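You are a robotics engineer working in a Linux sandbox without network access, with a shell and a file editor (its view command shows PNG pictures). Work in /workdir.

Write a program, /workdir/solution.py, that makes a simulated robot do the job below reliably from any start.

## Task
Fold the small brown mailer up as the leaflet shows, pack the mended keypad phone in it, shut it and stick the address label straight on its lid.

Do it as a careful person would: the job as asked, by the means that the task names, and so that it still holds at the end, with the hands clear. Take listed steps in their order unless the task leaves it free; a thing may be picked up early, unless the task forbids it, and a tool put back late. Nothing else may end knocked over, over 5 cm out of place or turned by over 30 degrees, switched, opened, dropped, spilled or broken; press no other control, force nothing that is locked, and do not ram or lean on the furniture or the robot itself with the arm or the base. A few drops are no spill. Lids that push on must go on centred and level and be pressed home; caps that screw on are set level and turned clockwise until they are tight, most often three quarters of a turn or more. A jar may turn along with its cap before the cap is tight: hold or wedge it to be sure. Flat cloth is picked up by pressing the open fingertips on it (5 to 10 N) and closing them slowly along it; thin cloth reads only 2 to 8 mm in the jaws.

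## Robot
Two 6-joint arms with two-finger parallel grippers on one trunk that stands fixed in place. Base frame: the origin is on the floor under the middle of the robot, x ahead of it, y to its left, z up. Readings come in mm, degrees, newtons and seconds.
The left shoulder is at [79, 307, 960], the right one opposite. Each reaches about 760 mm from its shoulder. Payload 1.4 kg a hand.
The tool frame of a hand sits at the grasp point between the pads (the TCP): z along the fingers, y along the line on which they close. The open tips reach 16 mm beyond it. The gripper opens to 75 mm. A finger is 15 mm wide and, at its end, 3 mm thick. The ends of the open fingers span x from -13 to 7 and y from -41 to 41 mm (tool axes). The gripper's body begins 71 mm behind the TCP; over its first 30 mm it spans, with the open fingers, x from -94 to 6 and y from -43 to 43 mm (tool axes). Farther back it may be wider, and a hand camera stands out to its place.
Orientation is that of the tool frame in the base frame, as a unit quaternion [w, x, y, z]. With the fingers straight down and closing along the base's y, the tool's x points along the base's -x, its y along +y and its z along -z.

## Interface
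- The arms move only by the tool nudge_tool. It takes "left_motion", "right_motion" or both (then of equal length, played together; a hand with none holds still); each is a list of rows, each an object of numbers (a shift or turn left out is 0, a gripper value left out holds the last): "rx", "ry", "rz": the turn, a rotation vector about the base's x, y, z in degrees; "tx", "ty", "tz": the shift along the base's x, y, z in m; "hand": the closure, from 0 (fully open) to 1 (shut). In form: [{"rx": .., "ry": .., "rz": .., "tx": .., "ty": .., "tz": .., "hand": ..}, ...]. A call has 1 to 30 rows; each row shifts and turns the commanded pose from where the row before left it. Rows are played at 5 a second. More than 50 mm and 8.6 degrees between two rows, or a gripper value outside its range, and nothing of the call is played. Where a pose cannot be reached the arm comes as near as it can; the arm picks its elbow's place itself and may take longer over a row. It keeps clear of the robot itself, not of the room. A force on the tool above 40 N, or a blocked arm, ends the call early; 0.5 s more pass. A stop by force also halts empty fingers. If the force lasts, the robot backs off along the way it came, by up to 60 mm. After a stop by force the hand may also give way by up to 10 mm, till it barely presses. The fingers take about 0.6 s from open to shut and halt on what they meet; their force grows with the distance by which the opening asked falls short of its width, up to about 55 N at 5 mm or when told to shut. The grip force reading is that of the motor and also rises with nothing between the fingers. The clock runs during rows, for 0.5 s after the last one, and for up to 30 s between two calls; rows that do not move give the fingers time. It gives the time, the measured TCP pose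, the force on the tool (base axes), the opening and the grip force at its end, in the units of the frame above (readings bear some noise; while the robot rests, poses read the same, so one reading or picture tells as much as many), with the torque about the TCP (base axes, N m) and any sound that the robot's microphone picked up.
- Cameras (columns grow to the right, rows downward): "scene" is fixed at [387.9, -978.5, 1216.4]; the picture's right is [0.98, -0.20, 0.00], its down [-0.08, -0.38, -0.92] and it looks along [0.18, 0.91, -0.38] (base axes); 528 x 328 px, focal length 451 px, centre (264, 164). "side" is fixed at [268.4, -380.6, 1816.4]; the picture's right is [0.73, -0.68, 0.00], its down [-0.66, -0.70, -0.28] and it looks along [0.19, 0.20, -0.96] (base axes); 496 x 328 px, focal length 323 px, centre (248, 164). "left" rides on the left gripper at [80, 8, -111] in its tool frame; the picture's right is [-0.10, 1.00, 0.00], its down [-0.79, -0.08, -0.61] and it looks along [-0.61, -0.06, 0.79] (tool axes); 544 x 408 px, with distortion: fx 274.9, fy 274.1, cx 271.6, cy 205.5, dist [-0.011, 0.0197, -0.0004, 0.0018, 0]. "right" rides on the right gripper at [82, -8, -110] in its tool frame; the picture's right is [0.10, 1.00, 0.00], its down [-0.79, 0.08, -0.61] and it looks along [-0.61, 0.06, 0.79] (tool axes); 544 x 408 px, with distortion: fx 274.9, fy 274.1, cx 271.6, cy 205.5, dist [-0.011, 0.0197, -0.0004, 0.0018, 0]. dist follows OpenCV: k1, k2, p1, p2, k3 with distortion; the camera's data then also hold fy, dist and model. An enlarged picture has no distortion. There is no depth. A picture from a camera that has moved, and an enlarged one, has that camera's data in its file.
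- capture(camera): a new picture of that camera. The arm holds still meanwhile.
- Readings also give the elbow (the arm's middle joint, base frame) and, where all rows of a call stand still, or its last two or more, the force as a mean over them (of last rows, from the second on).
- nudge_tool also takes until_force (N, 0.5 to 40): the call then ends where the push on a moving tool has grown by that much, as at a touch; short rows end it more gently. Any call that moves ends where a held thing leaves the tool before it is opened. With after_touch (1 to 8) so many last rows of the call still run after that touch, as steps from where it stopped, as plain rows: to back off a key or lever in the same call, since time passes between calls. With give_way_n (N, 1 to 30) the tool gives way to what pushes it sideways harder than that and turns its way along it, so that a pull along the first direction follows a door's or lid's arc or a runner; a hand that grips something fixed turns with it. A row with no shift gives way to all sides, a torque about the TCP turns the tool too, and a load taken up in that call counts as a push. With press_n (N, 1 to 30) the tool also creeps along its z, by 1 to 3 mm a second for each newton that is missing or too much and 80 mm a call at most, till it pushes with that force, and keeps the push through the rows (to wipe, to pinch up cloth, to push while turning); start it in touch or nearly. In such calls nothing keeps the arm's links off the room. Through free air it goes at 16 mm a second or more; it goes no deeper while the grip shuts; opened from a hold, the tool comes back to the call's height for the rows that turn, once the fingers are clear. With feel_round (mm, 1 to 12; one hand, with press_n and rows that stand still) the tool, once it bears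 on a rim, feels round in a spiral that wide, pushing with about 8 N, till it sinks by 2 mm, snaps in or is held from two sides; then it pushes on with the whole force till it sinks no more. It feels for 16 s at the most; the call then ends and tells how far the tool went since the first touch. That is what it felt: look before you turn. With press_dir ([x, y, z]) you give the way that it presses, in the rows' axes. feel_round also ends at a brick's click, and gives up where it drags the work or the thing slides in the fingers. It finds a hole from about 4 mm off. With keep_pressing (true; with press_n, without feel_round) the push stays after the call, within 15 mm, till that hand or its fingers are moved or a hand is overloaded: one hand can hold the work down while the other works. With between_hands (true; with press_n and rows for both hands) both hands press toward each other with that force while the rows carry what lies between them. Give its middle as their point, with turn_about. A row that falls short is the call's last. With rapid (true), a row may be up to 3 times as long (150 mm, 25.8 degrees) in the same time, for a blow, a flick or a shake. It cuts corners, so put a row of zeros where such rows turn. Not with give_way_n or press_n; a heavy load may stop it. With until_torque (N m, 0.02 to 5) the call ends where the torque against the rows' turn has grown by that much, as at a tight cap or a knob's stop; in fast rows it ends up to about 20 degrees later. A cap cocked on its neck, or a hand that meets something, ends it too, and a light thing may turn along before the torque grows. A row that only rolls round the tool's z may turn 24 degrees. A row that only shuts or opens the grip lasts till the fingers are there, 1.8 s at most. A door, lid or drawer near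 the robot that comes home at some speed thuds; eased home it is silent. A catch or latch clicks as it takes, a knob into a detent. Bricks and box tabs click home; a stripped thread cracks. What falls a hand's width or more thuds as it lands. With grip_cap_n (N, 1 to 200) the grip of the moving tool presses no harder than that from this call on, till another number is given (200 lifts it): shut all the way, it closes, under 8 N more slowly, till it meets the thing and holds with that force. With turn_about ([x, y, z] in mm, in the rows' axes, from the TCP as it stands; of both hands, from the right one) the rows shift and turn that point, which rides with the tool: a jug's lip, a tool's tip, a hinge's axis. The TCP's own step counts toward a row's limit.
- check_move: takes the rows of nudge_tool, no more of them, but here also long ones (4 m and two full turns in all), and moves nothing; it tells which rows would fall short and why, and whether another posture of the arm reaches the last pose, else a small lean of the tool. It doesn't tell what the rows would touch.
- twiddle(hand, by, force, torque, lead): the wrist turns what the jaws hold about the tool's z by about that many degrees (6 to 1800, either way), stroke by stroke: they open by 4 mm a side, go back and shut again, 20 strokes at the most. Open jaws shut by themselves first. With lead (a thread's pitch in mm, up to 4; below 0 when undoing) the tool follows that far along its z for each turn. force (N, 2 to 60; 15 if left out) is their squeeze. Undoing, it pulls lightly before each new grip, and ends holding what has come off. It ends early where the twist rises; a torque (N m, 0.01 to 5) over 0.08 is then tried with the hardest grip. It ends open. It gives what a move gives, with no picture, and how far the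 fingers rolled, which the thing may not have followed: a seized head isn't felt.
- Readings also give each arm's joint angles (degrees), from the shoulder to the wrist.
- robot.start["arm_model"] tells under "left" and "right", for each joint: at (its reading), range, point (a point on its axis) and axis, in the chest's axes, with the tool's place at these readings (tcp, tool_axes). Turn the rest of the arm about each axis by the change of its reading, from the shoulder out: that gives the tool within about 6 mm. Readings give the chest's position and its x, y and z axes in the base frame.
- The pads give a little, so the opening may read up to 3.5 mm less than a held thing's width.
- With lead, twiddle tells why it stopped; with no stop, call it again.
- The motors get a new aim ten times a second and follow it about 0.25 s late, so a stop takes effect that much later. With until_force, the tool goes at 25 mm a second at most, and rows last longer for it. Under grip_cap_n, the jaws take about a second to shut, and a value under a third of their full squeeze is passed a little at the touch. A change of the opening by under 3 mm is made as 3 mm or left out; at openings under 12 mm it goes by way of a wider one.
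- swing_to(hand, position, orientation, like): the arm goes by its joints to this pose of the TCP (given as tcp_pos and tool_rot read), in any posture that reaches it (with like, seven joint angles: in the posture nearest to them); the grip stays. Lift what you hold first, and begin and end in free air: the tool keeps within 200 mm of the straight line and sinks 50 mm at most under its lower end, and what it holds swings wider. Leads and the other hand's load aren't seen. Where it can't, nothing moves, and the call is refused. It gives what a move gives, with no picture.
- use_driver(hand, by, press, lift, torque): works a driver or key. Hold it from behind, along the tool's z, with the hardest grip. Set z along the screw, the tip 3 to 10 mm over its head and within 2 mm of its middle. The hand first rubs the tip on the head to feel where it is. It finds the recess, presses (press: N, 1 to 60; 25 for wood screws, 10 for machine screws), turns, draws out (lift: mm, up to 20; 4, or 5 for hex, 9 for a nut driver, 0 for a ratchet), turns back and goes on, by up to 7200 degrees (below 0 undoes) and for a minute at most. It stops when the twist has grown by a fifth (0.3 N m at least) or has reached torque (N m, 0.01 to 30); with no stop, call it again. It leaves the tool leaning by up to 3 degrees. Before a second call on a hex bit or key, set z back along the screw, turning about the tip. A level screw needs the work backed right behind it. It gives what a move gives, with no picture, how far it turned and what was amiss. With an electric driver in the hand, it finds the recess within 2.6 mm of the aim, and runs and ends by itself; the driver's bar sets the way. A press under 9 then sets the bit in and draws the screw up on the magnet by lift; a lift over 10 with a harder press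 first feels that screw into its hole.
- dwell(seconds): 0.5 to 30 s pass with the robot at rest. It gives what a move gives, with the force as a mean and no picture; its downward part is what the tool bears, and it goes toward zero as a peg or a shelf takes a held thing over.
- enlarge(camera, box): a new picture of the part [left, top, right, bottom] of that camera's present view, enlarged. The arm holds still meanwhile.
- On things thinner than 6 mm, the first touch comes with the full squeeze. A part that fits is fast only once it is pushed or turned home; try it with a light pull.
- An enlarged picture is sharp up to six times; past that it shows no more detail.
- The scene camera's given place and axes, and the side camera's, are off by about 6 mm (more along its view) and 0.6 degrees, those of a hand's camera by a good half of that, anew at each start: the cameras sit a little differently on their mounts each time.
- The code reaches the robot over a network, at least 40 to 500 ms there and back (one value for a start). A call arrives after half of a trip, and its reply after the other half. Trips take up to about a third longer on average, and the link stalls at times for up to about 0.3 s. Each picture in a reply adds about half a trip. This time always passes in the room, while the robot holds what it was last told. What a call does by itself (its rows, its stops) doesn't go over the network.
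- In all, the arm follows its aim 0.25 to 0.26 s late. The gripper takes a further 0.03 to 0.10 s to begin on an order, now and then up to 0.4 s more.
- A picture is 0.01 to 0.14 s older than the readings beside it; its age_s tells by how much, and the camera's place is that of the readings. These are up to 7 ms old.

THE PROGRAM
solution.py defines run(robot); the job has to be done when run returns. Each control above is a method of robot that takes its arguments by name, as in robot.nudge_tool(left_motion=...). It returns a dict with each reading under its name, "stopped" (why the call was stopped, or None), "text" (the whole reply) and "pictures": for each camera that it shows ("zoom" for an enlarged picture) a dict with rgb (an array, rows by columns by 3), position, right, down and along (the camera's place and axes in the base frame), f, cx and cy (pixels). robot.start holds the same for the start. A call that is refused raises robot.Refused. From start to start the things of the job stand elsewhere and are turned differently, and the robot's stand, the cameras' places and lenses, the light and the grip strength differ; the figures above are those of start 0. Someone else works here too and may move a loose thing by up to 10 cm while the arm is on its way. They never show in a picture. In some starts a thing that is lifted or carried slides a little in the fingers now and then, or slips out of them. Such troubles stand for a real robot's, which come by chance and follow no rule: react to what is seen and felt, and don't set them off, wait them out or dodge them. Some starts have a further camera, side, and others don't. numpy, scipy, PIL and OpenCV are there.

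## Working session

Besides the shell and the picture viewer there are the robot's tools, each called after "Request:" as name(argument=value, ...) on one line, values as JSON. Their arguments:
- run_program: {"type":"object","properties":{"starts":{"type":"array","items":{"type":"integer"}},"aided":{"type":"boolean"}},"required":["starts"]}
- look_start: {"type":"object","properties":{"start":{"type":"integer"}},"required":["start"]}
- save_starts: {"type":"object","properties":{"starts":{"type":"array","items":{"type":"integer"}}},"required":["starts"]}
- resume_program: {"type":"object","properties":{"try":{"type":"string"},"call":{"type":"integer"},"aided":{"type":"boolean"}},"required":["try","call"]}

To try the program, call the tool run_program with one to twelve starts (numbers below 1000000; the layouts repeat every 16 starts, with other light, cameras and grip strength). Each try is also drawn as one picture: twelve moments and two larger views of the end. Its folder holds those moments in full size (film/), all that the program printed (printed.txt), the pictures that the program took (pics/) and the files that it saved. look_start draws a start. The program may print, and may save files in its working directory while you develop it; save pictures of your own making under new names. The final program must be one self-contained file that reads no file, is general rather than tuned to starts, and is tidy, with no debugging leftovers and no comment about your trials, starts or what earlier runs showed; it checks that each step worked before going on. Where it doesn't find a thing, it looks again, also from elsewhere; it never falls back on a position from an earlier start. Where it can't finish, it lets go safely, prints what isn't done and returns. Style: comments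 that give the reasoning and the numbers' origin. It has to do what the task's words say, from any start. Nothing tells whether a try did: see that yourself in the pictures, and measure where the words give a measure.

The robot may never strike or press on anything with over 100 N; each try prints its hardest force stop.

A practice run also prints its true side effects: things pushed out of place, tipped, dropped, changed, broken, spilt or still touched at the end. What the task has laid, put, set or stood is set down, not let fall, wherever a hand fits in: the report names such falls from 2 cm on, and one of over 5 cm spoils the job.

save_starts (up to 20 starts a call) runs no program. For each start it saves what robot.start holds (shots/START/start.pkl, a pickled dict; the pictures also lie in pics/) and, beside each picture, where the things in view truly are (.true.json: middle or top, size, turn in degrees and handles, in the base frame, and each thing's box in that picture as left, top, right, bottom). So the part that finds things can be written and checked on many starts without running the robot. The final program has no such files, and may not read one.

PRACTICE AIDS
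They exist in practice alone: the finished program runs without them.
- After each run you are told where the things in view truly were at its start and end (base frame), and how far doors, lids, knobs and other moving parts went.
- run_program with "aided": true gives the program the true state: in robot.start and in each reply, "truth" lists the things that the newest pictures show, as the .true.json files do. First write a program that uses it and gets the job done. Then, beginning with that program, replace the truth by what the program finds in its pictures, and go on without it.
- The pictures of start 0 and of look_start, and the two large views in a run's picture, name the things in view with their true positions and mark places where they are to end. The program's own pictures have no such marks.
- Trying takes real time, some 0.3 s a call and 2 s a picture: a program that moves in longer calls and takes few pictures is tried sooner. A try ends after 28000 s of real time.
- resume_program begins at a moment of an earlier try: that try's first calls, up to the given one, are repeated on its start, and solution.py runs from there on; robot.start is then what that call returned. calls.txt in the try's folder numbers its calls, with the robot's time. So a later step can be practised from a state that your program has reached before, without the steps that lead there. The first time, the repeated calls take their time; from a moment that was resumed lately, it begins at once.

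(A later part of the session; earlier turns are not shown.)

```bash
cd /workdir; cat src/80_folding.py
```

```text
# ---------------------------------------------------------------------------------------------------- folding up
KEEPS = 0.58  # a crease that is bent and held for some seconds keeps this share of the angle


class Folder(Pusher):
    """The leaflet's steps up to the open box.

    Each step is a generator: up to its `yield` it only plans, so it can be tried out for other places of the mailer.
    It leaves in self.angles what it expects the next look to find.
    """

    def pinch(self, name):
        """Turns up the edge of a flat panel, which no finger gets under.

        One finger stands on the card behind the crease. The other closes on the edge, and lifts it as the hand tilts.
        """
        if name == "front":
            arm, edge, inward, bent = self.arms[1], (35, -102, 0), EY, self.angles[name]
        else:
            arm = self.arms[-1 if name[0] == "L" else 1]
            edge, inward, bent = (194 * arm.side, 0, 0), -arm.side * EX, self.flap(arm.side)
        E = pose(np.stack([np.cross(inward, EZ), inward, EZ], 1), edge)  # y leads from the edge into the card
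        flip, length, tilt = np.sign(E[:3, 0] @ (arm.side, -1, 0)), 48, 29

        def inner(opening):
            return TIP - EY * flip * opening / 2

        def hand(lean, tilt, y, z, opening):
            return E @ place(turned("XY", -tilt, lean) @ axes(-EZ, flip * EX), (0, y, z), inner(opening))

        y = length * (1 - cos(bent)) + OPEN - 4
        lean, = self.best(arm, lambda x: np.stack([hand(x[:, 0], *key, OPEN) for key in (
            (-2.5, y, 0), (tilt, y - 12, 0), (tilt / 2, y - 12, 50))], 1), [0], [30], OPEN, touch=PANELS, pull=8)[1]
        yield
        self.travel(arm, self.M @ hand(lean, -2.5, y, 50, OPEN), OPEN, cap=200, rest=0)
        self.via(arm, [self.M @ hand(lean, -2.5, y, 8, OPEN)], step=12, free=True)
        self.work(arm, [hand(lean, -2.5, y, z, OPEN) for z in (4, 0)], None, -6 * EZ, inner(20))
        self.work(arm, [hand(lean, -2.5, y, 0, OPEN)] * 3, 0, -8 * EZ, inner(27), cap=6)
        dev_log("  closed", arm.width, apply(inv(E), self.tip(arm, inner(arm.width))), verbose=True)  #DEV
        if arm.width > 45:  # else the finger has missed the edge
            outer = apply(inv(E), self.tip(arm, inner(-arm.width)))[1]
            arc = np.arange(bent, 100)  # where the edge can go
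            arc_y, arc_z = outer + length * (cos(bent) - cos(arc)), length * sin(arc) - CARD / 2
            path, openings = [], []
            for share in np.r_[0, np.linspace(0, 1, 8)]:
                # The edge stays where it is on the outer pad, while the inner finger slides 10 mm toward the crease.
                t, y = -2.5 + (tilt + 2.5) * share, outer + arm.width - 10 * share
                k = np.abs((arc_y - y) * sin(t) + arc_z * cos(t) - length * sin(bent) - CARD / 2).argmin()
                openings.append((y - arc_y[k]) * cos(t) + arc_z[k] * sin(t) - 3)
                path.append(hand(lean, t, y, 0, openings[-1] + 3))
            self.work(arm, path, openings, [-22 * EZ] + [4 * inward - 22 * EZ] * 8, [inner(54)] + [inner(68)] * 8, cap=22)
            dev_log("  tilted", arm.width, openings[-1], verbose=True)  #DEV
            dev_peek(self, "pinched")  #DEV
            self.rig.dwell(2)
            self.angles[name] += 10
        else:
            tilt = -2.5
        y = apply(inv(E), self.tip(arm, inner(arm.width)))[1]
        self.work(arm, [hand(lean, tilt, y, 2, arm.width), hand(lean, tilt, y, 8, OPEN)], [arm.width, OPEN], rest=0)
        self.via(arm, [self.M @ hand(lean, tilt / 2, y, 50, OPEN)], step=20, rest=0)

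    def flap(self, side):
        return sum(self.angles[LETTER[side] + name] for name in ("out", "top", "in"))

    def lift_front(self):
        """Slides a finger's pad under the pinched-up front wall like a ramp, and bends it up a first time."""
        arm, bent, top = self.arms[1], self.angles["front"], 85
        tilt = np.interp(bent, (15, 70), (36, 10))
        overlap = min((self.spot("front", 22, -102, 0, {})[2] - 3) / cos(tilt), 12)

        def key(u, x):
            share, creases = np.clip((u - bent) / (100 - bent), 0, 1), {"front": u}
            slant, d, opening = tilt * (1 - share), np.interp(u, (30, 70), (overlap, 12)), np.interp(u, (40, 95), (OPEN, 36))
            p = (self.spot("front", 22, -102, 0, creases) - d * vector(0, -sin(slant), cos(slant)) if u < 90 - slant
                 else self.spot("front", 22, d - 102, 0, creases))
            point, turn = TIP + EY * opening / 2, hand_turn(1, x[..., :3] * (1 - share) + x[..., 3:] * share)
            return Touch(place(turn, p, point), vector(0, sin(u), cos(u)), creases, opening, point)

        gap = 0.6 * overlap + 8
        plan = Plan(self, arm, key, [(bent, 0, 0, -gap, 35), (bent, 0, 0, -gap, 0)], np.linspace(bent, top, 6),
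                    [(40, 0, 0, -12), (40, 0, 0, -12, 40)], [20, tilt, 90, 40, 5, 90], [10, 0, 0, 10, 5, 0], ["front"])
        hold = self.plan_hold(self.arms[-1], [12, 20, 24, 80, 0], [25, 15, 18, 60, 0], plan.space, plan.states)
        yield
        self.approach(plan, cap=200)
        self.hold(hold)
        self.enter(plan, step=8)
        self.via(arm, [self.M @ shift(plan.at(bent).pose, 2 * EY)], step=4)
        self.follow(plan, bent, top, 14, 0.05)
        self.leave(plan, 70, 55)
        self.unhold(hold.arm)
        self.angles["front"] = 41

    def sweeping(self, arm, name, x, y, first, last, off=3, way=1):
        """The key of a sweep: the shut fingertips push a panel round at (x, y), or back if `way` is -1.

        The hand turns from one hand_turn to another between the angles first and last.
        """
        def key(u, numbers):
            creases, share = {name: way * u}, np.clip((u - first) / (last - first), 0, 1)
            if name in ("front", "back") and u > 135:  # its ears then bear on the side flaps
                creases.update({letter + name[0] + "ear": 3 * (135 - u) for letter in "LR"})
            turn = hand_turn(arm.side, numbers[..., :3] * (1 - share) + numbers[..., 3:] * share)
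            p = self.spot(name, x, y, off if way > 0 else -CARD - off, creases)
            return Touch(place(turn, p), way * frames(self.state(**creases))[name][:3, 2], creases)

        return key

    def plan_back(self, entry, stages, leave, before=None):
        """The left fingers reach in behind the lid from the side, just above the back wall."""
        arm = self.arms[-1]
        return Plan(self, arm, self.sweeping(arm, "back", -68, 109, 36, 110), [(entry, 0, -85), (entry,)], stages, leave,
                    [62, -5, 0, 55, 0, 0], [14, 20, 25, 20, 25, 30], ["back", "lid", "Lbear", "Lwing"], before=before)

    def prop_back(self):
        """Breaks the back crease. Pressing the raised front wall down rocks the mailer, and lets a finger under it."""
        front, holder = self.angles["front"], self.arms[1]
        plan = self.plan_back(36, (36, 50, 70, 85), [(36,), (36, 0, -85)], {"tilt": front - 13, "front": front - 13, "back": -3})
        press = self.plan_hold(holder, [25, -84, 15, 45, 0], [0, 0, 14, 45, 30], plan.space, [{}], 0)
        hold = self.plan_hold(holder, [-26, 16, 32, 68, 0], [20, 6, 15, 40, 0], plan.space, plan.states[5:9], 30)
        yield
        press = self.M @ press.pose
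        high = shift(press, EZ * (30 * np.tan(front * RAD) + 22))
        self.approach(plan)
        self.travel(holder, high, 0, cap=20, rest=0)
        self.via(holder, [shift(press, 2 * EZ)], step=6, force=-3 * EZ, rest=0)
        self.via(holder, [shift(press, EZ)], force=-12 * EZ)
        dev_peek(self, "rocked")  #DEV
        self.enter(plan, step=14, force=1.5 * EZ, free=False)
        self.via(holder, [high], step=5)
        dev_peek(self, "propped")  #DEV
        self.angles.update(back=36, front=min(front, 32))
        self.hold(hold._replace(force=20), high=15)
        dev_peek(self, "held")  #DEV
        self.follow(plan, 36, 70, 17, 0, 3, tolerance=6)
        self.leave(plan, 55)
        self.unhold(holder)
        self.angles["back"] = 42

    def sweep(self, plan, hold, first, last, stride, slope, most, back):
        self.approach(plan)
        self.hold(hold)
        self.enter(plan)
        self.follow(plan, first, last, stride, slope, most=most, tolerance=3)
        self.rig.dwell(7)
        self.leave(plan, *back)
        self.unhold(hold.arm)

    def raise_back(self, top):
        """Folds the back wall far over, so that it springs back to upright.

        The hard first part needs the holder near the pushing finger. Later the lid sweeps that place.
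        """
        bent, holder = min(self.angles["back"], 85) - 5, self.arms[1]
        plan = self.plan_back(bent, np.linspace(bent, top, 7), [(KEEPS * top - 8, 13), (KEEPS * top - 8, 37, -82, 0, 45)])
        like, span, opening = ([-38, -24, 38, 40, 45], [15, 6, 12, 30, 45], 0) if top < 130 else ([133, -22, 48, 90, 0], [4, 3, 10, 20, 0], 42)
        hold = self.plan_hold(holder, like, span, plan.space, plan.states, opening)._replace(force=18)
        yield
        self.sweep(plan, hold, bent, top, 16, 0.04, 16, (top - 15, top - 30, top - 45))
        self.angles["back"] = min(KEEPS * top, 85)

    def raise_front(self):
        """Folds the front wall over until its ears meet the side flaps."""
        arm, bent, top = self.arms[1], min(self.angles["front"], 85), 141
        plan = Plan(self, arm, self.sweeping(arm, "front", 58, -92, bent, 110), [(bent, 2, 10, -32, 35), (bent, 2, 0, -24, -2), (bent, 2)],
                    np.linspace(bent, top, 8), [(80, 11), (80, 11, 20, -10, 45)], [44, 30, 15, 44, 5, 15],
                    [16, 20, 40, 16, 20, 40], ["front", "Rfear", "Lfear"])
        hold = self.plan_hold(self.arms[-1], [-12, 20, 36, 75, 0], [20, 8, 14, 50, 0], plan.space, plan.states, 36)
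        yield
        self.sweep(plan, hold, bent, top, 15, 0.045, 8, (120, 100))
        self.angles["front"] = 82

    def fold_ear(self, side, wall):
        """Sweeps an ear round to nearly flat on its wall; it springs back to square."""
        arm, name, top = self.arms[side], LETTER[side] + wall[0] + "ear", 144
        bent = min(self.angles[name], 90)
        y, away, like, span = {
            "back": (69, (40 * side, 0, 30), [50, 10, 30, 40, 25, 55], [20, 25, 60, 25, 20, 60]),
            "front": (-69, (0, 0, 45), [20, 5, 20, 25, 0, 20], [20, 20, 60, 20, 20, 60])}[wall]
        plan = Plan(self, arm, self.sweeping(arm, name, 128 * side, y, bent, top, 5), [(bent, 11, *away), (bent, 11)],
                    np.linspace(bent, top, 8), [(80, 9), (80, 9, 15 * side, 0, 42)], like, span, [name])
        hold = self.plan_hold(self.arms[-side], [15, 0, 20, 80, 0], [25, 10, 20, 40, 0], plan.space)
        yield
        self.sweep(plan, hold, bent - 8, top, 38, 0.008, 5, (120, 100))
        self.angles[name] = KEEPS * top

    def lift_side(self, side):
        """Scoops up a side flap's edge, clamps it and lifts it, which bends the outer wall's crease a first time."""
        arm, (outer, top, inner) = self.arms[side], (LETTER[side] + name for name in ("out", "top", "in"))
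        bent = self.flap(side)
        d = min((self.spot(inner, 194.3 * side, -6, 0, {})[2] + 1) / cos(38), 14)
        # The outer and the inner wall's crease, the hand's lean, the opening, and how far the pad reaches past the edge.
        table = [(0, bent, 38, 60, d), (4, (bent + 46) / 2, 38, 55, d), (6, 46, 38, 45, d + 2), (6, 46, 38, 24, 24),
                 (6, 46, 38, CARD, 24), (30, 40, 20, CARD, 24), (55, 32, 3, CARD, 24), (78, 22, -10, CARD, 24)]

        def key(u, x):
            a, b, lean, opening, overlap = between(table, u)
            creases, point = {outer: a, top: 0, inner: b}, TIP - (0, side * opening / 2, overlap)
            p = self.spot(inner, 194.3 * side, -6, 0, creases)
            hinge = self.spot(*((inner, 148 * side) if u < 3 else (outer, 93 * side)), -6, -CARD / 2, creases)
            return Touch(place(turned("YX", side * lean, x[..., 0]) @ UPRIGHT, p, point), unit(np.cross(p - hinge, side * EY)),
                         creases, opening * (opening > CARD), point)

        plan = Plan(self, arm, key, [(0, 0, 22 * side, 0, 35), (0, 0, 16 * side)], range(8), [(5.4, 0, 8 * side, 0, 44)],
                    [5], [20], [outer, top, inner])
        hold = self.plan_floor(self.arms[-side], plan.space)
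        yield
        self.approach(plan, cap=200)
        self.hold(hold)
        self.enter(plan, step=10)
        self.through(arm, [plan.at(0)], step=5)
        self.follow(plan, 0, 2, 1, 0.8, most=5, tolerance=3)
        self.through(arm, [plan.at(3)], step=8, force=self.M[:3, :3] @ plan.at(3).push * 1.5, rest=0)
        self.through(arm, [plan.at(4)], step=3, rest=4, cap=30)
        dev_log("  clamp", arm.width, verbose=True)  #DEV
        self.follow(plan, 4, 7, 0.75, 0.3, 3, most=9, tolerance=3)
        self.rig.dwell(3)
        self.through(arm, [plan.at(6), plan.at(5.4)], step=8, rest=0)
        self.stay(arm, 2, 45, rest=0)
        self.via(arm, [shift(arm.goal, -45 * arm.goal[:3, 2])], step=14, rest=0)
        self.unhold(hold.arm)
        self.angles.update({outer: 42, inner: 30})

    def plan_floor(self, arm, other):
        """A place for both fingertips between the upright walls."""
        return self.plan_hold(arm, [20, -4, 25, 60, 0], [25, 10, 25, 60, 0], other, opening=30)

    def plan_ear_press(self, arm, other):
        """The sloping sides of two open fingers on both ears of a side. Pressed down, these pull the walls upright."""
        ears, point = [LETTER[arm.side] + name for name in ("fear", "bear")], np.array([-26, 0, -8.4])

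        def key(u, x):
            creases = {wall: self.angles[wall] + (92 - self.angles[wall]) * u for wall in ("front", "back")}
            p, q = (self.spot(ear, 127 * arm.side, y, -CARD / 2, creases) for ear, y in zip(ears, (-91.4, 91.4)))
            return Touch(place(hand_turn(arm.side, x), (p + q) / 2, point), -EZ, creases, min(q[1] - p[1] - 4, OPEN), point)

        return Plan(self, arm, key, [(0, 45), (0, 10)], (0, 0.5, 1), [], [42, 0, -90], [10, 5, 15], ears, other)

    def plan_rail(self, arm, other):
        """A place for both fingertips on the top of a latched side wall."""
        point, walls = np.array([-3, 0, 15.0]), [LETTER[arm.side] + name for name in ("out", "top", "in", "fear", "bear")]

        def make(x):
            return place(hand_turn(arm.side, vector(x[:, 0], 0, -90)), vector(90 * arm.side, x[:, 1], 48.5), point)[:, None]

        return Hold(arm, self.best(arm, make, [38, -12], [8, 8], 56, None, walls + ["front"], other)[0][0], 56, 12, point)

    def roll_side(self, side):
        """Rolls wall top and inner wall over the ears with one finger, while the other backs the outer wall."""
        arm, holder = self.arms[side], self.arms[-side]
        names = [LETTER[side] + name for name in ("out", "top", "in", "fear", "bear")]
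        a, b, c = (self.angles[name] for name in names[:3])
        # The three creases, the pushing finger's distance from the inner wall's crease and off its face, the hand's lean,
        # and where the other finger is along X (up to stage 4, the opening).
        table = np.array([
            (a, b, c, 18, 14, 42, 44), (a, b, c, 18, 2, 42, 44), (78, b + 8, c + 6, 15, 2, 44, 50),
            (95, max(b + 8, 16), max(c + 6, 42), 14, 1, 44, 52), (97, max(b + 8, 42), max(c + 6, 48), 15, 1, 42, 48),
            (90, 55, 55, 17, 1, 45, 98), (88, 66, 70, 17, 0, 46, 96.5), (89, 72, 85, 20, 0, 26, 95.5), (90, 70, 104, 24, 0, 0, 94.5)])

        def contact(row):
            return self.spot(names[2], side * (148 + row[3]), -4, row[4], dict(zip(names, row[:3])))

        table[5:, 6] = [(row[6] - side * contact(row)[0]) / cos(row[5]) for row in table[5:]]

        def key(u, x):
            row, early = between(table, u), np.interp(u, (1, 4), (1, 0))
            turn = turned("YXZ", side * row[5], x[..., 0] * early + x[..., 2] * (1 - early), side * x[..., 1] * early)
            point = TIP + EY * side * row[6] / 2
            return Touch(place(turn @ UPRIGHT, contact(row), point), -EZ, dict(zip(names, row[:3]), front=92, back=92), row[6], point)

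        plan = Plan(self, arm, key, [(0, 20, 15 * side), (0,)], range(1, 9), [], [10, 0, 24], [20, 20, 8], names)
        # The first side has nothing to keep front and back wall square, and ears that stand high block its top.
        hold = self.plan_rail(holder, plan.space) if self.latched(-side) else self.plan_ear_press(holder, plan.space)
        yield
        self.approach(plan)
        if self.latched(-side):
            self.hold(hold)
        else:
            self.approach(hold)
            self.enter(hold, step=10)
            touches = [hold.at(u) for u in (0, 0.33, 0.66, 1, 1, 1)]
            self.work(holder, [t.pose for t in touches], [t.opening for t in touches],
                      [-14 * share * EZ for share in (0, 0.15, 0.3, 0.5, 0.8, 1)], touches[0].point)
            dev_log("  press lag", self.tip(holder, touches[0].point) - apply(touches[-1].pose, touches[0].point), holder.width - touches[-1].opening, verbose=True)  #DEV
        dev_peek(self, "held")  #DEV
        self.enter(plan, step=10)
        self.guide(plan, (0, 1, 1.5, 2, 3, 3.5, 4, 5, 5.5, 6), -0.5 * side * EX, 8, 5, EX)
        self.angles.update(plan.at(6).creases)
        touches = [plan.at(u) for u in np.linspace(6, 8, 9)[1:]]
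        self.work(arm, [t.pose for t in touches], [max(t.opening, 14) for t in touches], -4 * EZ)
        dev_peek(self, "upright")  #DEV
        self.latch(arm)
        self.angles.update(zip(names, (90, 78, 101, 90, 90)), front=90, back=89)
        self.unhold(holder)

    def latch(self, arm):
        """Squeezes the double wall, then rolls the hand inward, so that the wall top comes down and the tabs click."""
        (x, y, _), force, tilt = self.tip(arm), 3, 30
        T = place(rot(EX, tilt) @ UPRIGHT, (x, y, 20))  # tipped to the front, which keeps the hand off the lid
        for rows in (4, 1, 1, 1, 1):
            self.work(arm, [T] * rows, 0, -force * EZ, cap=7)
            high = self.tip(arm)[2] - 20
            if high < 4:
                break
            force += min(3, 0.3 * high)
        self.go(arm, [arm.pose()] * 4, 0, -8 * EZ, cap=50)
        dev_log("  squeezed", arm.width, self.tip(arm), verbose=True)  #DEV
        dev_peek(self, "squeezed")  #DEV
        start, depth, axis = arm.pose(), (46.5 - self.tip(arm)[2]) / cos(tilt), self.M[:3, :3] @ EY * -arm.side
        pivot = apply(start, TIP - (0, arm.side * 4.5, depth))  # the top of the 9 mm thick wall, on the outer pad

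        def rolled(angle):
            opening = 9 * cos(angle) + (depth + 9 * sin(angle)) * np.tan(angle * RAD)
            return place(rot(axis, angle) @ start[:3, :3], pivot, TIP - (0, arm.side * opening / 2, depth))

        torque, angle = 600, 0
        for aim in range(6, 39, 4):
            self.go(arm, [rolled((angle + aim) / 2), rolled(aim)], 0, load(-16 * EZ, TIP, axis * torque), cap=45)
            angle = aim
            dev_log("  roll", aim, round(diff(arm.pose(), start)[3:] @ axis / RAD, 1), int(torque), arm.width, self.tip(arm), verbose=True)  #DEV
            if aim > 20: dev_peek(self, "rolled")  #DEV
            if "click" in self.rig.heard:
                break
            torque = np.clip(torque + 150 * (aim - diff(arm.pose(), start)[3:] @ axis / RAD), 600, 2400)
        self.go(arm, [rolled(angle)] * 4, 0, [load(-16 * f * EZ, TIP, axis * torque * f) for f in (0.75, 0.5, 0.25, 0)], cap=8)
        self.via(arm, [rolled(angle / 2), start], opening=[arm.width + 10, 45], rest=0)
        self.via(arm, [shift(arm.goal, 55 * EZ)], step=14, rest=0)

    def latched(self, side):
        outer, top, inner = (self.angles[LETTER[side] + name] for name in ("out", "top", "in"))
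        return outer > 82 and top + inner > 165
```

```bash
cd /workdir; cat src/85_finishing.py src/75_pushing.py src/20_card.py
```

```text
# ---------------------------------------------------------------------------------------------------- packing and shutting
LID_TOP = 46.0  # height of the shut lid in the mailer's frame


class Packer(Folder):
    """The steps from the open box on."""

    def carry_phone(self, target, most_roll=0):
        """Takes the phone by its long sides and sets it down; rolled a little, the hand keeps off the upright lid."""
        arm = self.arms[-1 if self.phone[1, 3] > -60 else 1]
        blocks, self.blocks = self.blocks, {name: b for name, b in self.blocks.items() if name != "phone"}

        def ends(x):  # x: the hand's lean along the phone, the roll at the end, and which way round it takes the phone
            grip = place(hand_turn(arm.side, vector(x[..., 0], 0, 90)), (0, 0, 3))
            roll = place(turned("XZ", x[..., 1], 0), vector(0, 0, PHONE[1] / 2 * sin(np.abs(x[..., 1]))), np.zeros(3))
            way_round = place(turned("XZ", 0, 180 * (x[..., 2] > 0)), (0, 0, 0), np.zeros(3))
            return self.phone @ way_round @ grip, target @ roll @ grip

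        def make(x):
            return inv(self.M) @ np.stack([shift(T, EZ * up) for T in ends(x) for up in (70, 35, 0)], 1)

        try:
            take, put = ends(self.best(arm, make, [5, most_roll / 2, 0], [25, most_roll / 2, 1], [OPEN] * 3 + [60] * 3)[1])
        finally:
            self.blocks = blocks
        yield
        del self.blocks["phone"]
        self.travel(arm, shift(take, 70 * EZ), OPEN, cap=200, rest=2)
        seen = find_phone([self.picture(arm)])
        if seen is not None and np.linalg.norm(seen[:2, 3] - self.phone[:2, 3]) > 10:
            raise Failed("the phone has been moved")
        self.via(arm, [take], step=12, free=True)
        self.stay(arm, 6, 0, cap=20)
        dev_log("  phone width", arm.width, "" if seen is None else xy_yaw(seen) - xy_yaw(self.phone), verbose=True)  #DEV
        self.check_phone(arm)
        self.via(arm, [shift(take, 70 * EZ)], step=20)
        self.check_phone(arm)
        self.travel(arm, shift(put, 70 * EZ), free=False)
        self.check_phone(arm)
        self.via(arm, [shift(put, 8 * EZ)], step=14)
        self.via(arm, [put], step=3)
        dev_peek(self, "set down")  #DEV
        self.stay(arm, 3, 62)
        self.via(arm, [shift(put, 70 * EZ)], step=20, rest=0)

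    @staticmethod
    def check_phone(arm):
        if abs(arm.width - PHONE[1]) > 7:
            raise Failed("the phone is not in the hand")

    def pack(self):
        return self.carry_phone(self.M @ pose(None, (0, -2, 0)), 12)

    def twist(self, name, side, last, rest, grip, like, span, also=lambda u: {}):
        """Clamps a flap of the lid and turns the wrist about its crease, so that the lid itself bears no load.

        grip(x) is the point to clamp; x[0] slants the fingers in the flap's plane.
        """
        arm, bent = self.arms[side], self.angles[name]

        def key(u, x):
            creases = {name: u, **also(u)}
            turn = turned("ZX", -side * x[..., 0], 0) @ axes(-EY, side * EX)
            T = frames(self.state(**creases))[name] @ place(turn, vector(*grip(x), -CARD / 2))
            return Touch(T, T[..., :3, 2], creases)

        plan = Plan(self, arm, key, [(bent, 55), (bent, 0)], np.linspace(bent, last, 7), [(rest, 0), (rest, 55)], like, span,
                    [name], wide=38)
        hold = (self.plan_rail if self.latched(-side) else self.plan_floor)(self.arms[-side], plan.space)
        yield
        self.approach(plan)
        self.hold(hold)
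        self.enter(plan)
        self.stay(arm, 7, 0)
        dev_log("  clamp", arm.width, verbose=True)  #DEV
        self.through(arm, [plan.at(u) for u in np.linspace(bent, last, int(abs(last - bent) / 7) + 2)[1:]], step=8, turn=8)
        dev_peek(self, "twisted")  #DEV
        self.rig.dwell(5)
        self.through(arm, [plan.at(u) for u in np.linspace(last, rest, int(abs(last - rest) / 8) + 2)[1:]], step=8, turn=8, rest=0)
        self.stay(arm, 2, plan.wide, rest=0)
        self.leave(plan)
        self.unhold(hold.arm)
        self.angles[name] = rest

    def fold_wing(self, side, last=142, rest=82):
        return self.twist(LETTER[side] + "wing", side, last, rest, lambda x: (side * x[..., 2], x[..., 1]), [42, 172, 106], [8, 4, 2])

    def flatten_wing(self, side):
        """A wing that has got bent forward too early stands in the way of the side wall's top."""
        return self.fold_wing(side, -10 - 0.7 * self.angles[LETTER[side] + "wing"], 0)

    def fold_tuck(self):
        """The wrist cannot turn far enough by itself, so the lid is leaned back for the last part."""
        lid = self.angles["lid"]
        return self.twist("tuck", -1, 100, 55, lambda x: (-x[..., 1], 222), [30, 0], [15, 25],
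                          lambda u: {"lid": np.interp(u, (65, 100), (lid, -24))})

    def shut_lid(self):
        """Takes lid and tuck flap between the fingers like a V, swings that down into the box and presses it home."""
        arm, lid, tuck = self.arms[-1], min(self.angles["lid"], 20), self.angles["tuck"]
        # Lid and tuck, the front finger's stand-off, the gap behind the lid, the distance from the crease, more tilt.
        table = [(lid, tuck, 22, 14, 33, 16), (lid, tuck, 7, 14, 33, 10), (max(lid, 4), max(70, tuck), 1, 14, 31, 4),
                 (max(lid, 7), max(92, tuck + 8), 1, 12, 30, 0), (max(lid, 12), 112, 0, 7, 30, 0), (20, 130, 0, 0, 30, 0)]

        def key(u, x):
            """Up to stage 5 the V forms; from there on u - 5 is the angle by which it has swung down."""
            a, b, off, gap, r, more = between(table, u)
            creases, turn = {"lid": a, "tuck": b}, hand_turn(-1, vector(x[..., 0], x[..., 1] + more, 90))
            p, behind = self.spot("tuck", 8, 207 + r, off, creases), self.spot("lid", 8, 207, gap, creases)
            normal = frames(self.state(**creases))["lid"][:3, 2]
            opening = (behind - p) @ normal / (turn[..., 1] @ normal)
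            point, swing = TIP - EY * opening[..., None] / 2, max(u - 5, 0)
            T = about((0, 54, 46.5), EX, swing) @ place(turn, p, point)
            return Touch(T, -EZ, {"lid": a + swing, "tuck": b}, opening - 3 * (swing > 0), point)

        plan = Plan(self, arm, key, [(0,), (1,)], (2, 3, 4, 5, 20, 40, 61), [], [10, -8], [15, 12], ["tuck", "lid", "front"])
        yield
        self.approach(plan, cap=40)
        self.enter(plan, step=10)
        self.exact(arm, plan.at(1).point)
        force = self.guide(plan, (1, 2, 3, 4, 5), -2 * EZ, 14, 3.5, EY)
        self.work(arm, [plan.at(5).pose] * 2, plan.at(5.01).opening, force, rest=0)
        for first, last, down in ((5, 20, 3.2), (20, 40, 2.4), (40, 61, 2.5)):
            self.work(arm, [plan.at(u).pose for u in np.linspace(first, last, 5)[1:]], None, -down * EZ)
            dev_log("  swung", self.tip(arm) - apply(plan.at(last).pose, TIP), arm.width, verbose=True)  #DEV
            dev_peek(self, "swung")  #DEV
        self.press_home(arm, plan.at(61).pose, 56)
        self.angles.update(lid=90, tuck=90)

    def shut(self):
        return self.angles["lid"] + self.angles["back"] > 174

    def press_home(self, arm, T, tilt):
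        """The finger on the lid stays and presses, while the other one opens out of the way over the front wall."""
        on_lid, upright = apply(T, TIP + EY * arm.width / 2), rot(EX, -tilt) @ T[:3, :3]
        depth = on_lid[2] - LID_TOP - 2
        # The hand's tilt, the opening, how far the finger has sunk, and its force.
        table = [(tilt, arm.width, 0, 3), (30, arm.width + 2, 0, 3), (15, arm.width + 9, 0, 3), (6, 44, 2, 3),
                 (6, 56, 10, 4), (6, 56, depth, 7), (6, 56, depth, 15)]
        for u in range(1, len(table)):
            tilts, openings, sunk, forces = np.transpose([between(table, v) for v in (u - 0.67, u - 0.33, u)])
            points = TIP + EY * openings[:, None] / 2
            self.work(arm, place(turned("XZ", tilts, 0) @ upright, on_lid - EZ * sunk[:, None], points), openings,
                      -EZ * forces[:, None], points)
            dev_peek(self, "home %d" % u)  #DEV
        self.rig.dwell(5)
        self.stay(arm, 3, None, [-8 * EZ, -3 * EZ, 0 * EZ], rest=0)
        self.via(arm, [shift(arm.goal, 70 * EZ)], rest=0)


# ---------------------------------------------------------------------------------------------------- pushing card
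# How a hand meets the card, in the mailer's frame: the tool's pose, the way it pushes, the creases that have
# changed, the opening, and the point of the tool that touches.
Touch = namedtuple("Touch", "pose push creases opening point", defaults=(0.0, TIP))
Hold = namedtuple("Hold", "arm pose opening force point", defaults=(16, TIP))  # 16 N bear the side load of any fold


class Plan:
    """A hand's way through one fold.

    key(u, x) gives the Touch at the stage u. The numbers x set the hand's posture and are chosen for room. The ways
    in and out are rows of stage, stand-off against the push and a further shift; `wide` is the opening on them.
    """

    def __init__(self, room, arm, key, entry, stages, leave, like, span, touch, other=(), wide=None, before=None):
        self.arm, self.key, self.wide = arm, key, wide
        self.entry, self.leave = (self.dense(rows) for rows in (entry, leave))
        rows = self.entry + [(u,) for u in stages] + self.leave
        touches = [self.on_way(row, np.array(like, float)) for row in rows]
        openings, self.states = [t.opening for t in touches], [room.state(**t.creases) for t in touches]
        if before:
            self.states[:len(self.entry)] = [room.state(**before)] * len(self.entry)
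        path, self.x = room.best(arm, lambda x: np.stack([self.on_way(row, x).pose for row in rows], 1), like, span,
                                 openings, self.states, touch, other)
        self.space = swept(arm, room.M @ path, openings)

    @staticmethod
    def dense(rows):
        rows = [np.pad(np.array(row, float), (0, 5 - len(row))) for row in rows]
        return [r for a, b in zip(rows, rows[1:]) for r in np.linspace(a, b, int(np.abs(b - a).max() / 25) + 2)[:-1]] + rows[-1:]

    def on_way(self, row, x=None):
        touch = self.key(row[0], self.x if x is None else x)
        if len(row) == 1:
            return touch
        return touch._replace(pose=shift(touch.pose, row[2:] - touch.push * row[1]), opening=self.wide or touch.opening)

    def at(self, u):
        return self.key(u, self.x)


class Pusher(Surveyor):
    """Contact moves. The arms are too soft to go where they are told against card, so the load is fed forward."""

    def work(self, arm, path, opening=None, force=(0, 0, 0), point=TIP, **options):
        """A move with poses and forces in the mailer's frame."""
        forces, points = np.broadcast_arrays(np.atleast_2d(force), np.atleast_2d(point))
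        loads = [load(self.M[:3, :3] @ f, p) for f, p in zip(forces, points)]
        self.go(arm, list(self.M @ np.asarray(path)), opening, loads, **options)

    def through(self, arm, touches, step=12, **options):
        self.via(arm, [self.M @ t.pose for t in touches], step, opening=[t.opening for t in touches], **options)

    def exact(self, arm, point=TIP, tolerance=2):
        """Makes up for the joints that friction has stopped short."""
        for _ in range(2):
            if np.linalg.norm(apply(arm.goal, point) - apply(arm.pose(), point)) > tolerance:
                short = arm.goal_q - SLACK * arm.heading - arm.q
                arm.offset += 0.9 * short * (short * arm.heading > 0)
                self.stay(arm, 1, rest=0)

    def approach(self, plan, cap=20):
        first = plan.on_way(plan.entry[0])
        self.travel(plan.arm, self.M @ first.pose, first.opening, cap=cap, rest=0)

    def enter(self, plan, **options):
        self.through(plan.arm, [plan.on_way(row) for row in plan.entry[1:]], **{"free": True, **options})

    def leave(self, plan, *stages):
        """Lets the card spring back through these stages, and draws the hand out."""
        self.through(plan.arm, [plan.at(u) for u in stages] + [plan.on_way(row) for row in plan.leave], rest=0)

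    def plan_hold(self, arm, like, span, other, states=None, opening=40):
        """A place for the fingertips on the card that lies on the bench: X to the hand's side, Y, and its hand_tilt.

        Apart, the two fingertips also keep the mailer from turning.
        """
        def make(x):
            return place(hand_tilt(arm.side, *x[:, 2:].T), vector(x[:, 0] * arm.side, x[:, 1], 0))[:, None]

        return Hold(arm, self.best(arm, make, like, span, opening, states, other=other)[0][0], opening)

    def hold(self, hold, high=0):
        """Presses the mailer on the bench."""
        arm, T, opening, force, point = hold._replace(pose=self.M @ hold.pose)
        self.travel(arm, shift(T, EZ * (52 + high) - T[:3, 2] * 12), opening, cap=20, rest=0)
        self.via(arm, [shift(T, EZ * (10 + high))], step=15, rest=0, free=True)
        for share in (1, 0.8, 0.6):  # friction in the joints can pass for the 40 N that stop the robot
            path = line(arm.goal, shift(T, EZ), 5)
            ramp = np.clip(np.arange(len(path) + 3) + 2 - len(path), 0, 4) / 4
            try:
                return self.go(arm, path + path[-1:] * 3, force=[load(-EZ * force * share * f, point) for f in ramp], rest=0)
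            except Stopped:
                continue
        raise Failed(f"the {arm.name} hand cannot hold the mailer down")

    def unhold(self, arm):
        self.via(arm, [shift(arm.goal, EZ * 10), shift(arm.goal, EZ * 50 - arm.goal[:3, 2] * 15)], step=15, rest=0)

    def follow(self, plan, first, last, stride, slope, force=0.5, most=18, tolerance=2.5, push=None):
        """Folds from stage to stage, and sets the push by how far the finger lags. slope: N per degree to expect."""
        arm, stages = plan.arm, np.linspace(first - stride, last + stride, 80)
        track = np.array([apply(t.pose, t.point) for t in map(plan.at, stages)])
        u, reached, stalls = first, first, 0
        seen = []  #DEV
        while stalls < 5:
            before, was = u, force
            if u - reached < 0.7 * stride:
                u = min(last, u + stride)
                force = min(most, force + slope * (u - before))
            stalls, rows = 0 if u > before else stalls + 1, max(3, int((u - before) / 9) + 2)
            touches = [plan.at(v) for v in np.linspace(before, u, rows)[1:]]
            ways = np.array([t.push if push is None else push for t in touches])
            self.work(arm, [t.pose for t in touches], [t.opening for t in touches],
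                      ways * np.linspace(was, force, rows)[1:, None], [t.point for t in touches], rest=0)
            touch, way = touches[-1], ways[-1]
            tip = self.tip(arm, touch.point)
            reached, lag = stages[np.linalg.norm(track - tip, axis=1).argmin()], (apply(touch.pose, touch.point) - tip) @ way
            seen.append("%.3g>%.3g(%.1fN e%.0f p%.0f)" % (u, reached, force, lag, np.linalg.norm(apply(touch.pose, touch.point) - tip - lag * way)))  #DEV
            if u == last and lag < tolerance:
                break
            way = self.M[:3, :3] @ way
            stiffness = min(1 / (way @ arm.compliance(touch.point) @ way), 0.6)
            force = float(np.clip(force + np.clip(lag, -8, 8) * (stiffness + 0.08), 0, most))
        dev_log("  follow", *seen, verbose=True)  #DEV
        dev_peek(self, "followed")  #DEV
        return force

    def guide(self, plan, stages, force, most, tolerance, across):
        """Keeps a finger on its track in the upright plane that holds the axis `across`, whatever the card does."""
        arm, R, plane, force = plan.arm, self.M[:3, :3], across + EZ, np.array(force, float)
        seen = []  #DEV
        for before, u in zip(stages, stages[1:]):
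            for start in (before, u, u):
                touches = [plan.at(v) for v in ((start + u) / 2, u)]
                point = touches[-1].point
                self.work(arm, [t.pose for t in touches], [t.opening for t in touches], force, point, rest=0)
                error = (apply(touches[-1].pose, point) - self.tip(arm, point)) * plane
                seen.append("%.1f:F%.0f,%.0f e%.0f,%.0f w%.0f" % (u, force @ across, force[2], error @ across, error[2], arm.width - touches[-1].opening))  #DEV
                more = np.linalg.solve(R.T @ arm.compliance(point) @ R + 0.5 * np.eye(3), error)
                force = force + 0.55 * unit(more) * min(np.linalg.norm(more), 2.5)
                force = unit(force) * min(np.linalg.norm(force), most)
                if np.linalg.norm(error) < (1 if u == stages[-1] else 2) * tolerance:
                    break
        dev_log("  guide", " | ".join(seen), verbose=True)  #DEV
        dev_peek(self, "guided")  #DEV
        return force


# ---------------------------------------------------------------------------------------------------- the mailer
# The cut of the blank, measured in pictures taken from straight above: its right half, from the thumb notch in the
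# front wall round to the middle of the tuck flap.
BLANK = mirrored([
    (0, -91.1), (5.6, -92.6), (9.6, -96.6), (11.1, -102), (90.8, -102), (90.8, -100), (114, -98.4), (140, -84.4),
    (140, -60.5), (137, -57.3), (137, -55.1), (142, -55.1), (142, -51.6), (194.3, -48.5), (194.3, -38),
    (196.4, -36.5), (196.4, -20.5), (194.3, -19), (194.3, 19), (196.4, 20.5), (196.4, 36.5), (194.3, 38),
    (194.3, 48.5), (142, 51.6), (142, 55.1), (137, 55.1), (137, 57.3), (140, 60.5), (140, 84.4), (114, 98.4),
    (90.8, 100), (90.8, 101.5), (83, 101.5), (83, 105.5), (89, 106.8), (100, 113.9), (109.6, 126.3), (116.4, 139.3),
    (121, 149.3), (121, 186.5), (82.4, 200.2), (82.4, 206.3), (77.5, 206.3), (77.5, 228.5), (75.2, 235.8),
    (70.8, 242), (64.6, 246.2), (57.5, 248.4), (0, 248.4)])
BLANK_SHAPE = Outline(BLANK)
LETTER = {1: "R", -1: "L"}


class Panel:
    """A stiff part of the blank. It hangs on its parent by a crease through `hinge`, and lies toward `outward`."""

    def __init__(self, parent, hinge, outward, points):
        self.parent, self.outline = parent, Outline(points)
        self.hinge = np.array([*hinge, -CARD / 2])
        self.axis = np.array([outward[1], -outward[0], 0.0])


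def cut_panels():
    """Parents come before their children. A crease reads 0 when flat and 90 when folded up."""
    panels = {
        "base": Panel(None, (0, 0), (0, 1), rectangle(186, 108)),
        "front": Panel("base", (0, -54), (0, -1), mirrored([(0, -91), (8, -94), (11, -102), (90.8, -102), (90.8, -54)])),
        "back": Panel("base", (0, 54), (0, 1), mirrored([(90.8, 54), (90.8, 101.7)])),
        "lid": Panel("back", (0, 102), (0, 1), mirrored([(82.4, 102), (82.4, 206.5)])),
        "tuck": Panel("lid", (0, 207), (0, 1), mirrored(
            [(77.5, 207), (77.5, 228.5), (75.2, 235.8), (70.8, 242), (64.6, 246.2), (57.5, 248.4)]))}
    ear = [(90, 57.3), (137, 57.3), (140, 60.5), (140, 84.4), (114, 98.4), (90, 100)]
    # On either side: front and back ear, outer wall, wall top, inner wall with its two tabs, and the lid's wing.
    halves = {
        "fear": ("front", 90, [(x, -y) for x, y in ear[::-1]]),
        "bear": ("back", 90, ear),
        "out": ("base", 93, [(93, -55.1), (141, -55.1), (141, 55.1), (93, 55.1)]),
        "top": ("out", 141, [(141, -51.6), (148, -51.3), (148, 51.3), (141, 51.6)]),
        "in": ("top", 148, [(148, -51.3), (194.3, -48.5), (194.3, -38), (196.4, -36.5), (196.4, -20.5), (194.3, -19),
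                            (194.3, 19), (196.4, 20.5), (196.4, 36.5), (194.3, 38), (194.3, 48.5), (148, 51.3)]),
        "wing": ("lid", 82, [(82, 105.5), (89, 106.8), (100, 113.9), (109.6, 126.3), (116.4, 139.3), (121, 149.3),
                             (121, 186.5), (82, 200.2)])}
    for side, letter in LETTER.items():
        for name, (parent, x, points) in halves.items():
            panels[letter + name] = Panel(letter + parent if parent in halves else parent, (side * x, 0), (side, 0),
                                          [(side * a, b) for a, b in points[::side]])
    return panels


PANELS = cut_panels()
CREASES = list(PANELS)[1:]


def frames(angles):
    """For each panel, the pose that takes a point of the flat blank to the mailer's frame.

    The angle "tilt" rocks the whole mailer about the front crease.
    """
    out = {"base": about((0, -54, -CARD), EX, angles.get("tilt", 0))}
    for name in CREASES:
        panel = PANELS[name]
        out[name] = out[panel.parent] @ about(panel.hinge, panel.axis, angles.get(name, 0))
    return out
```

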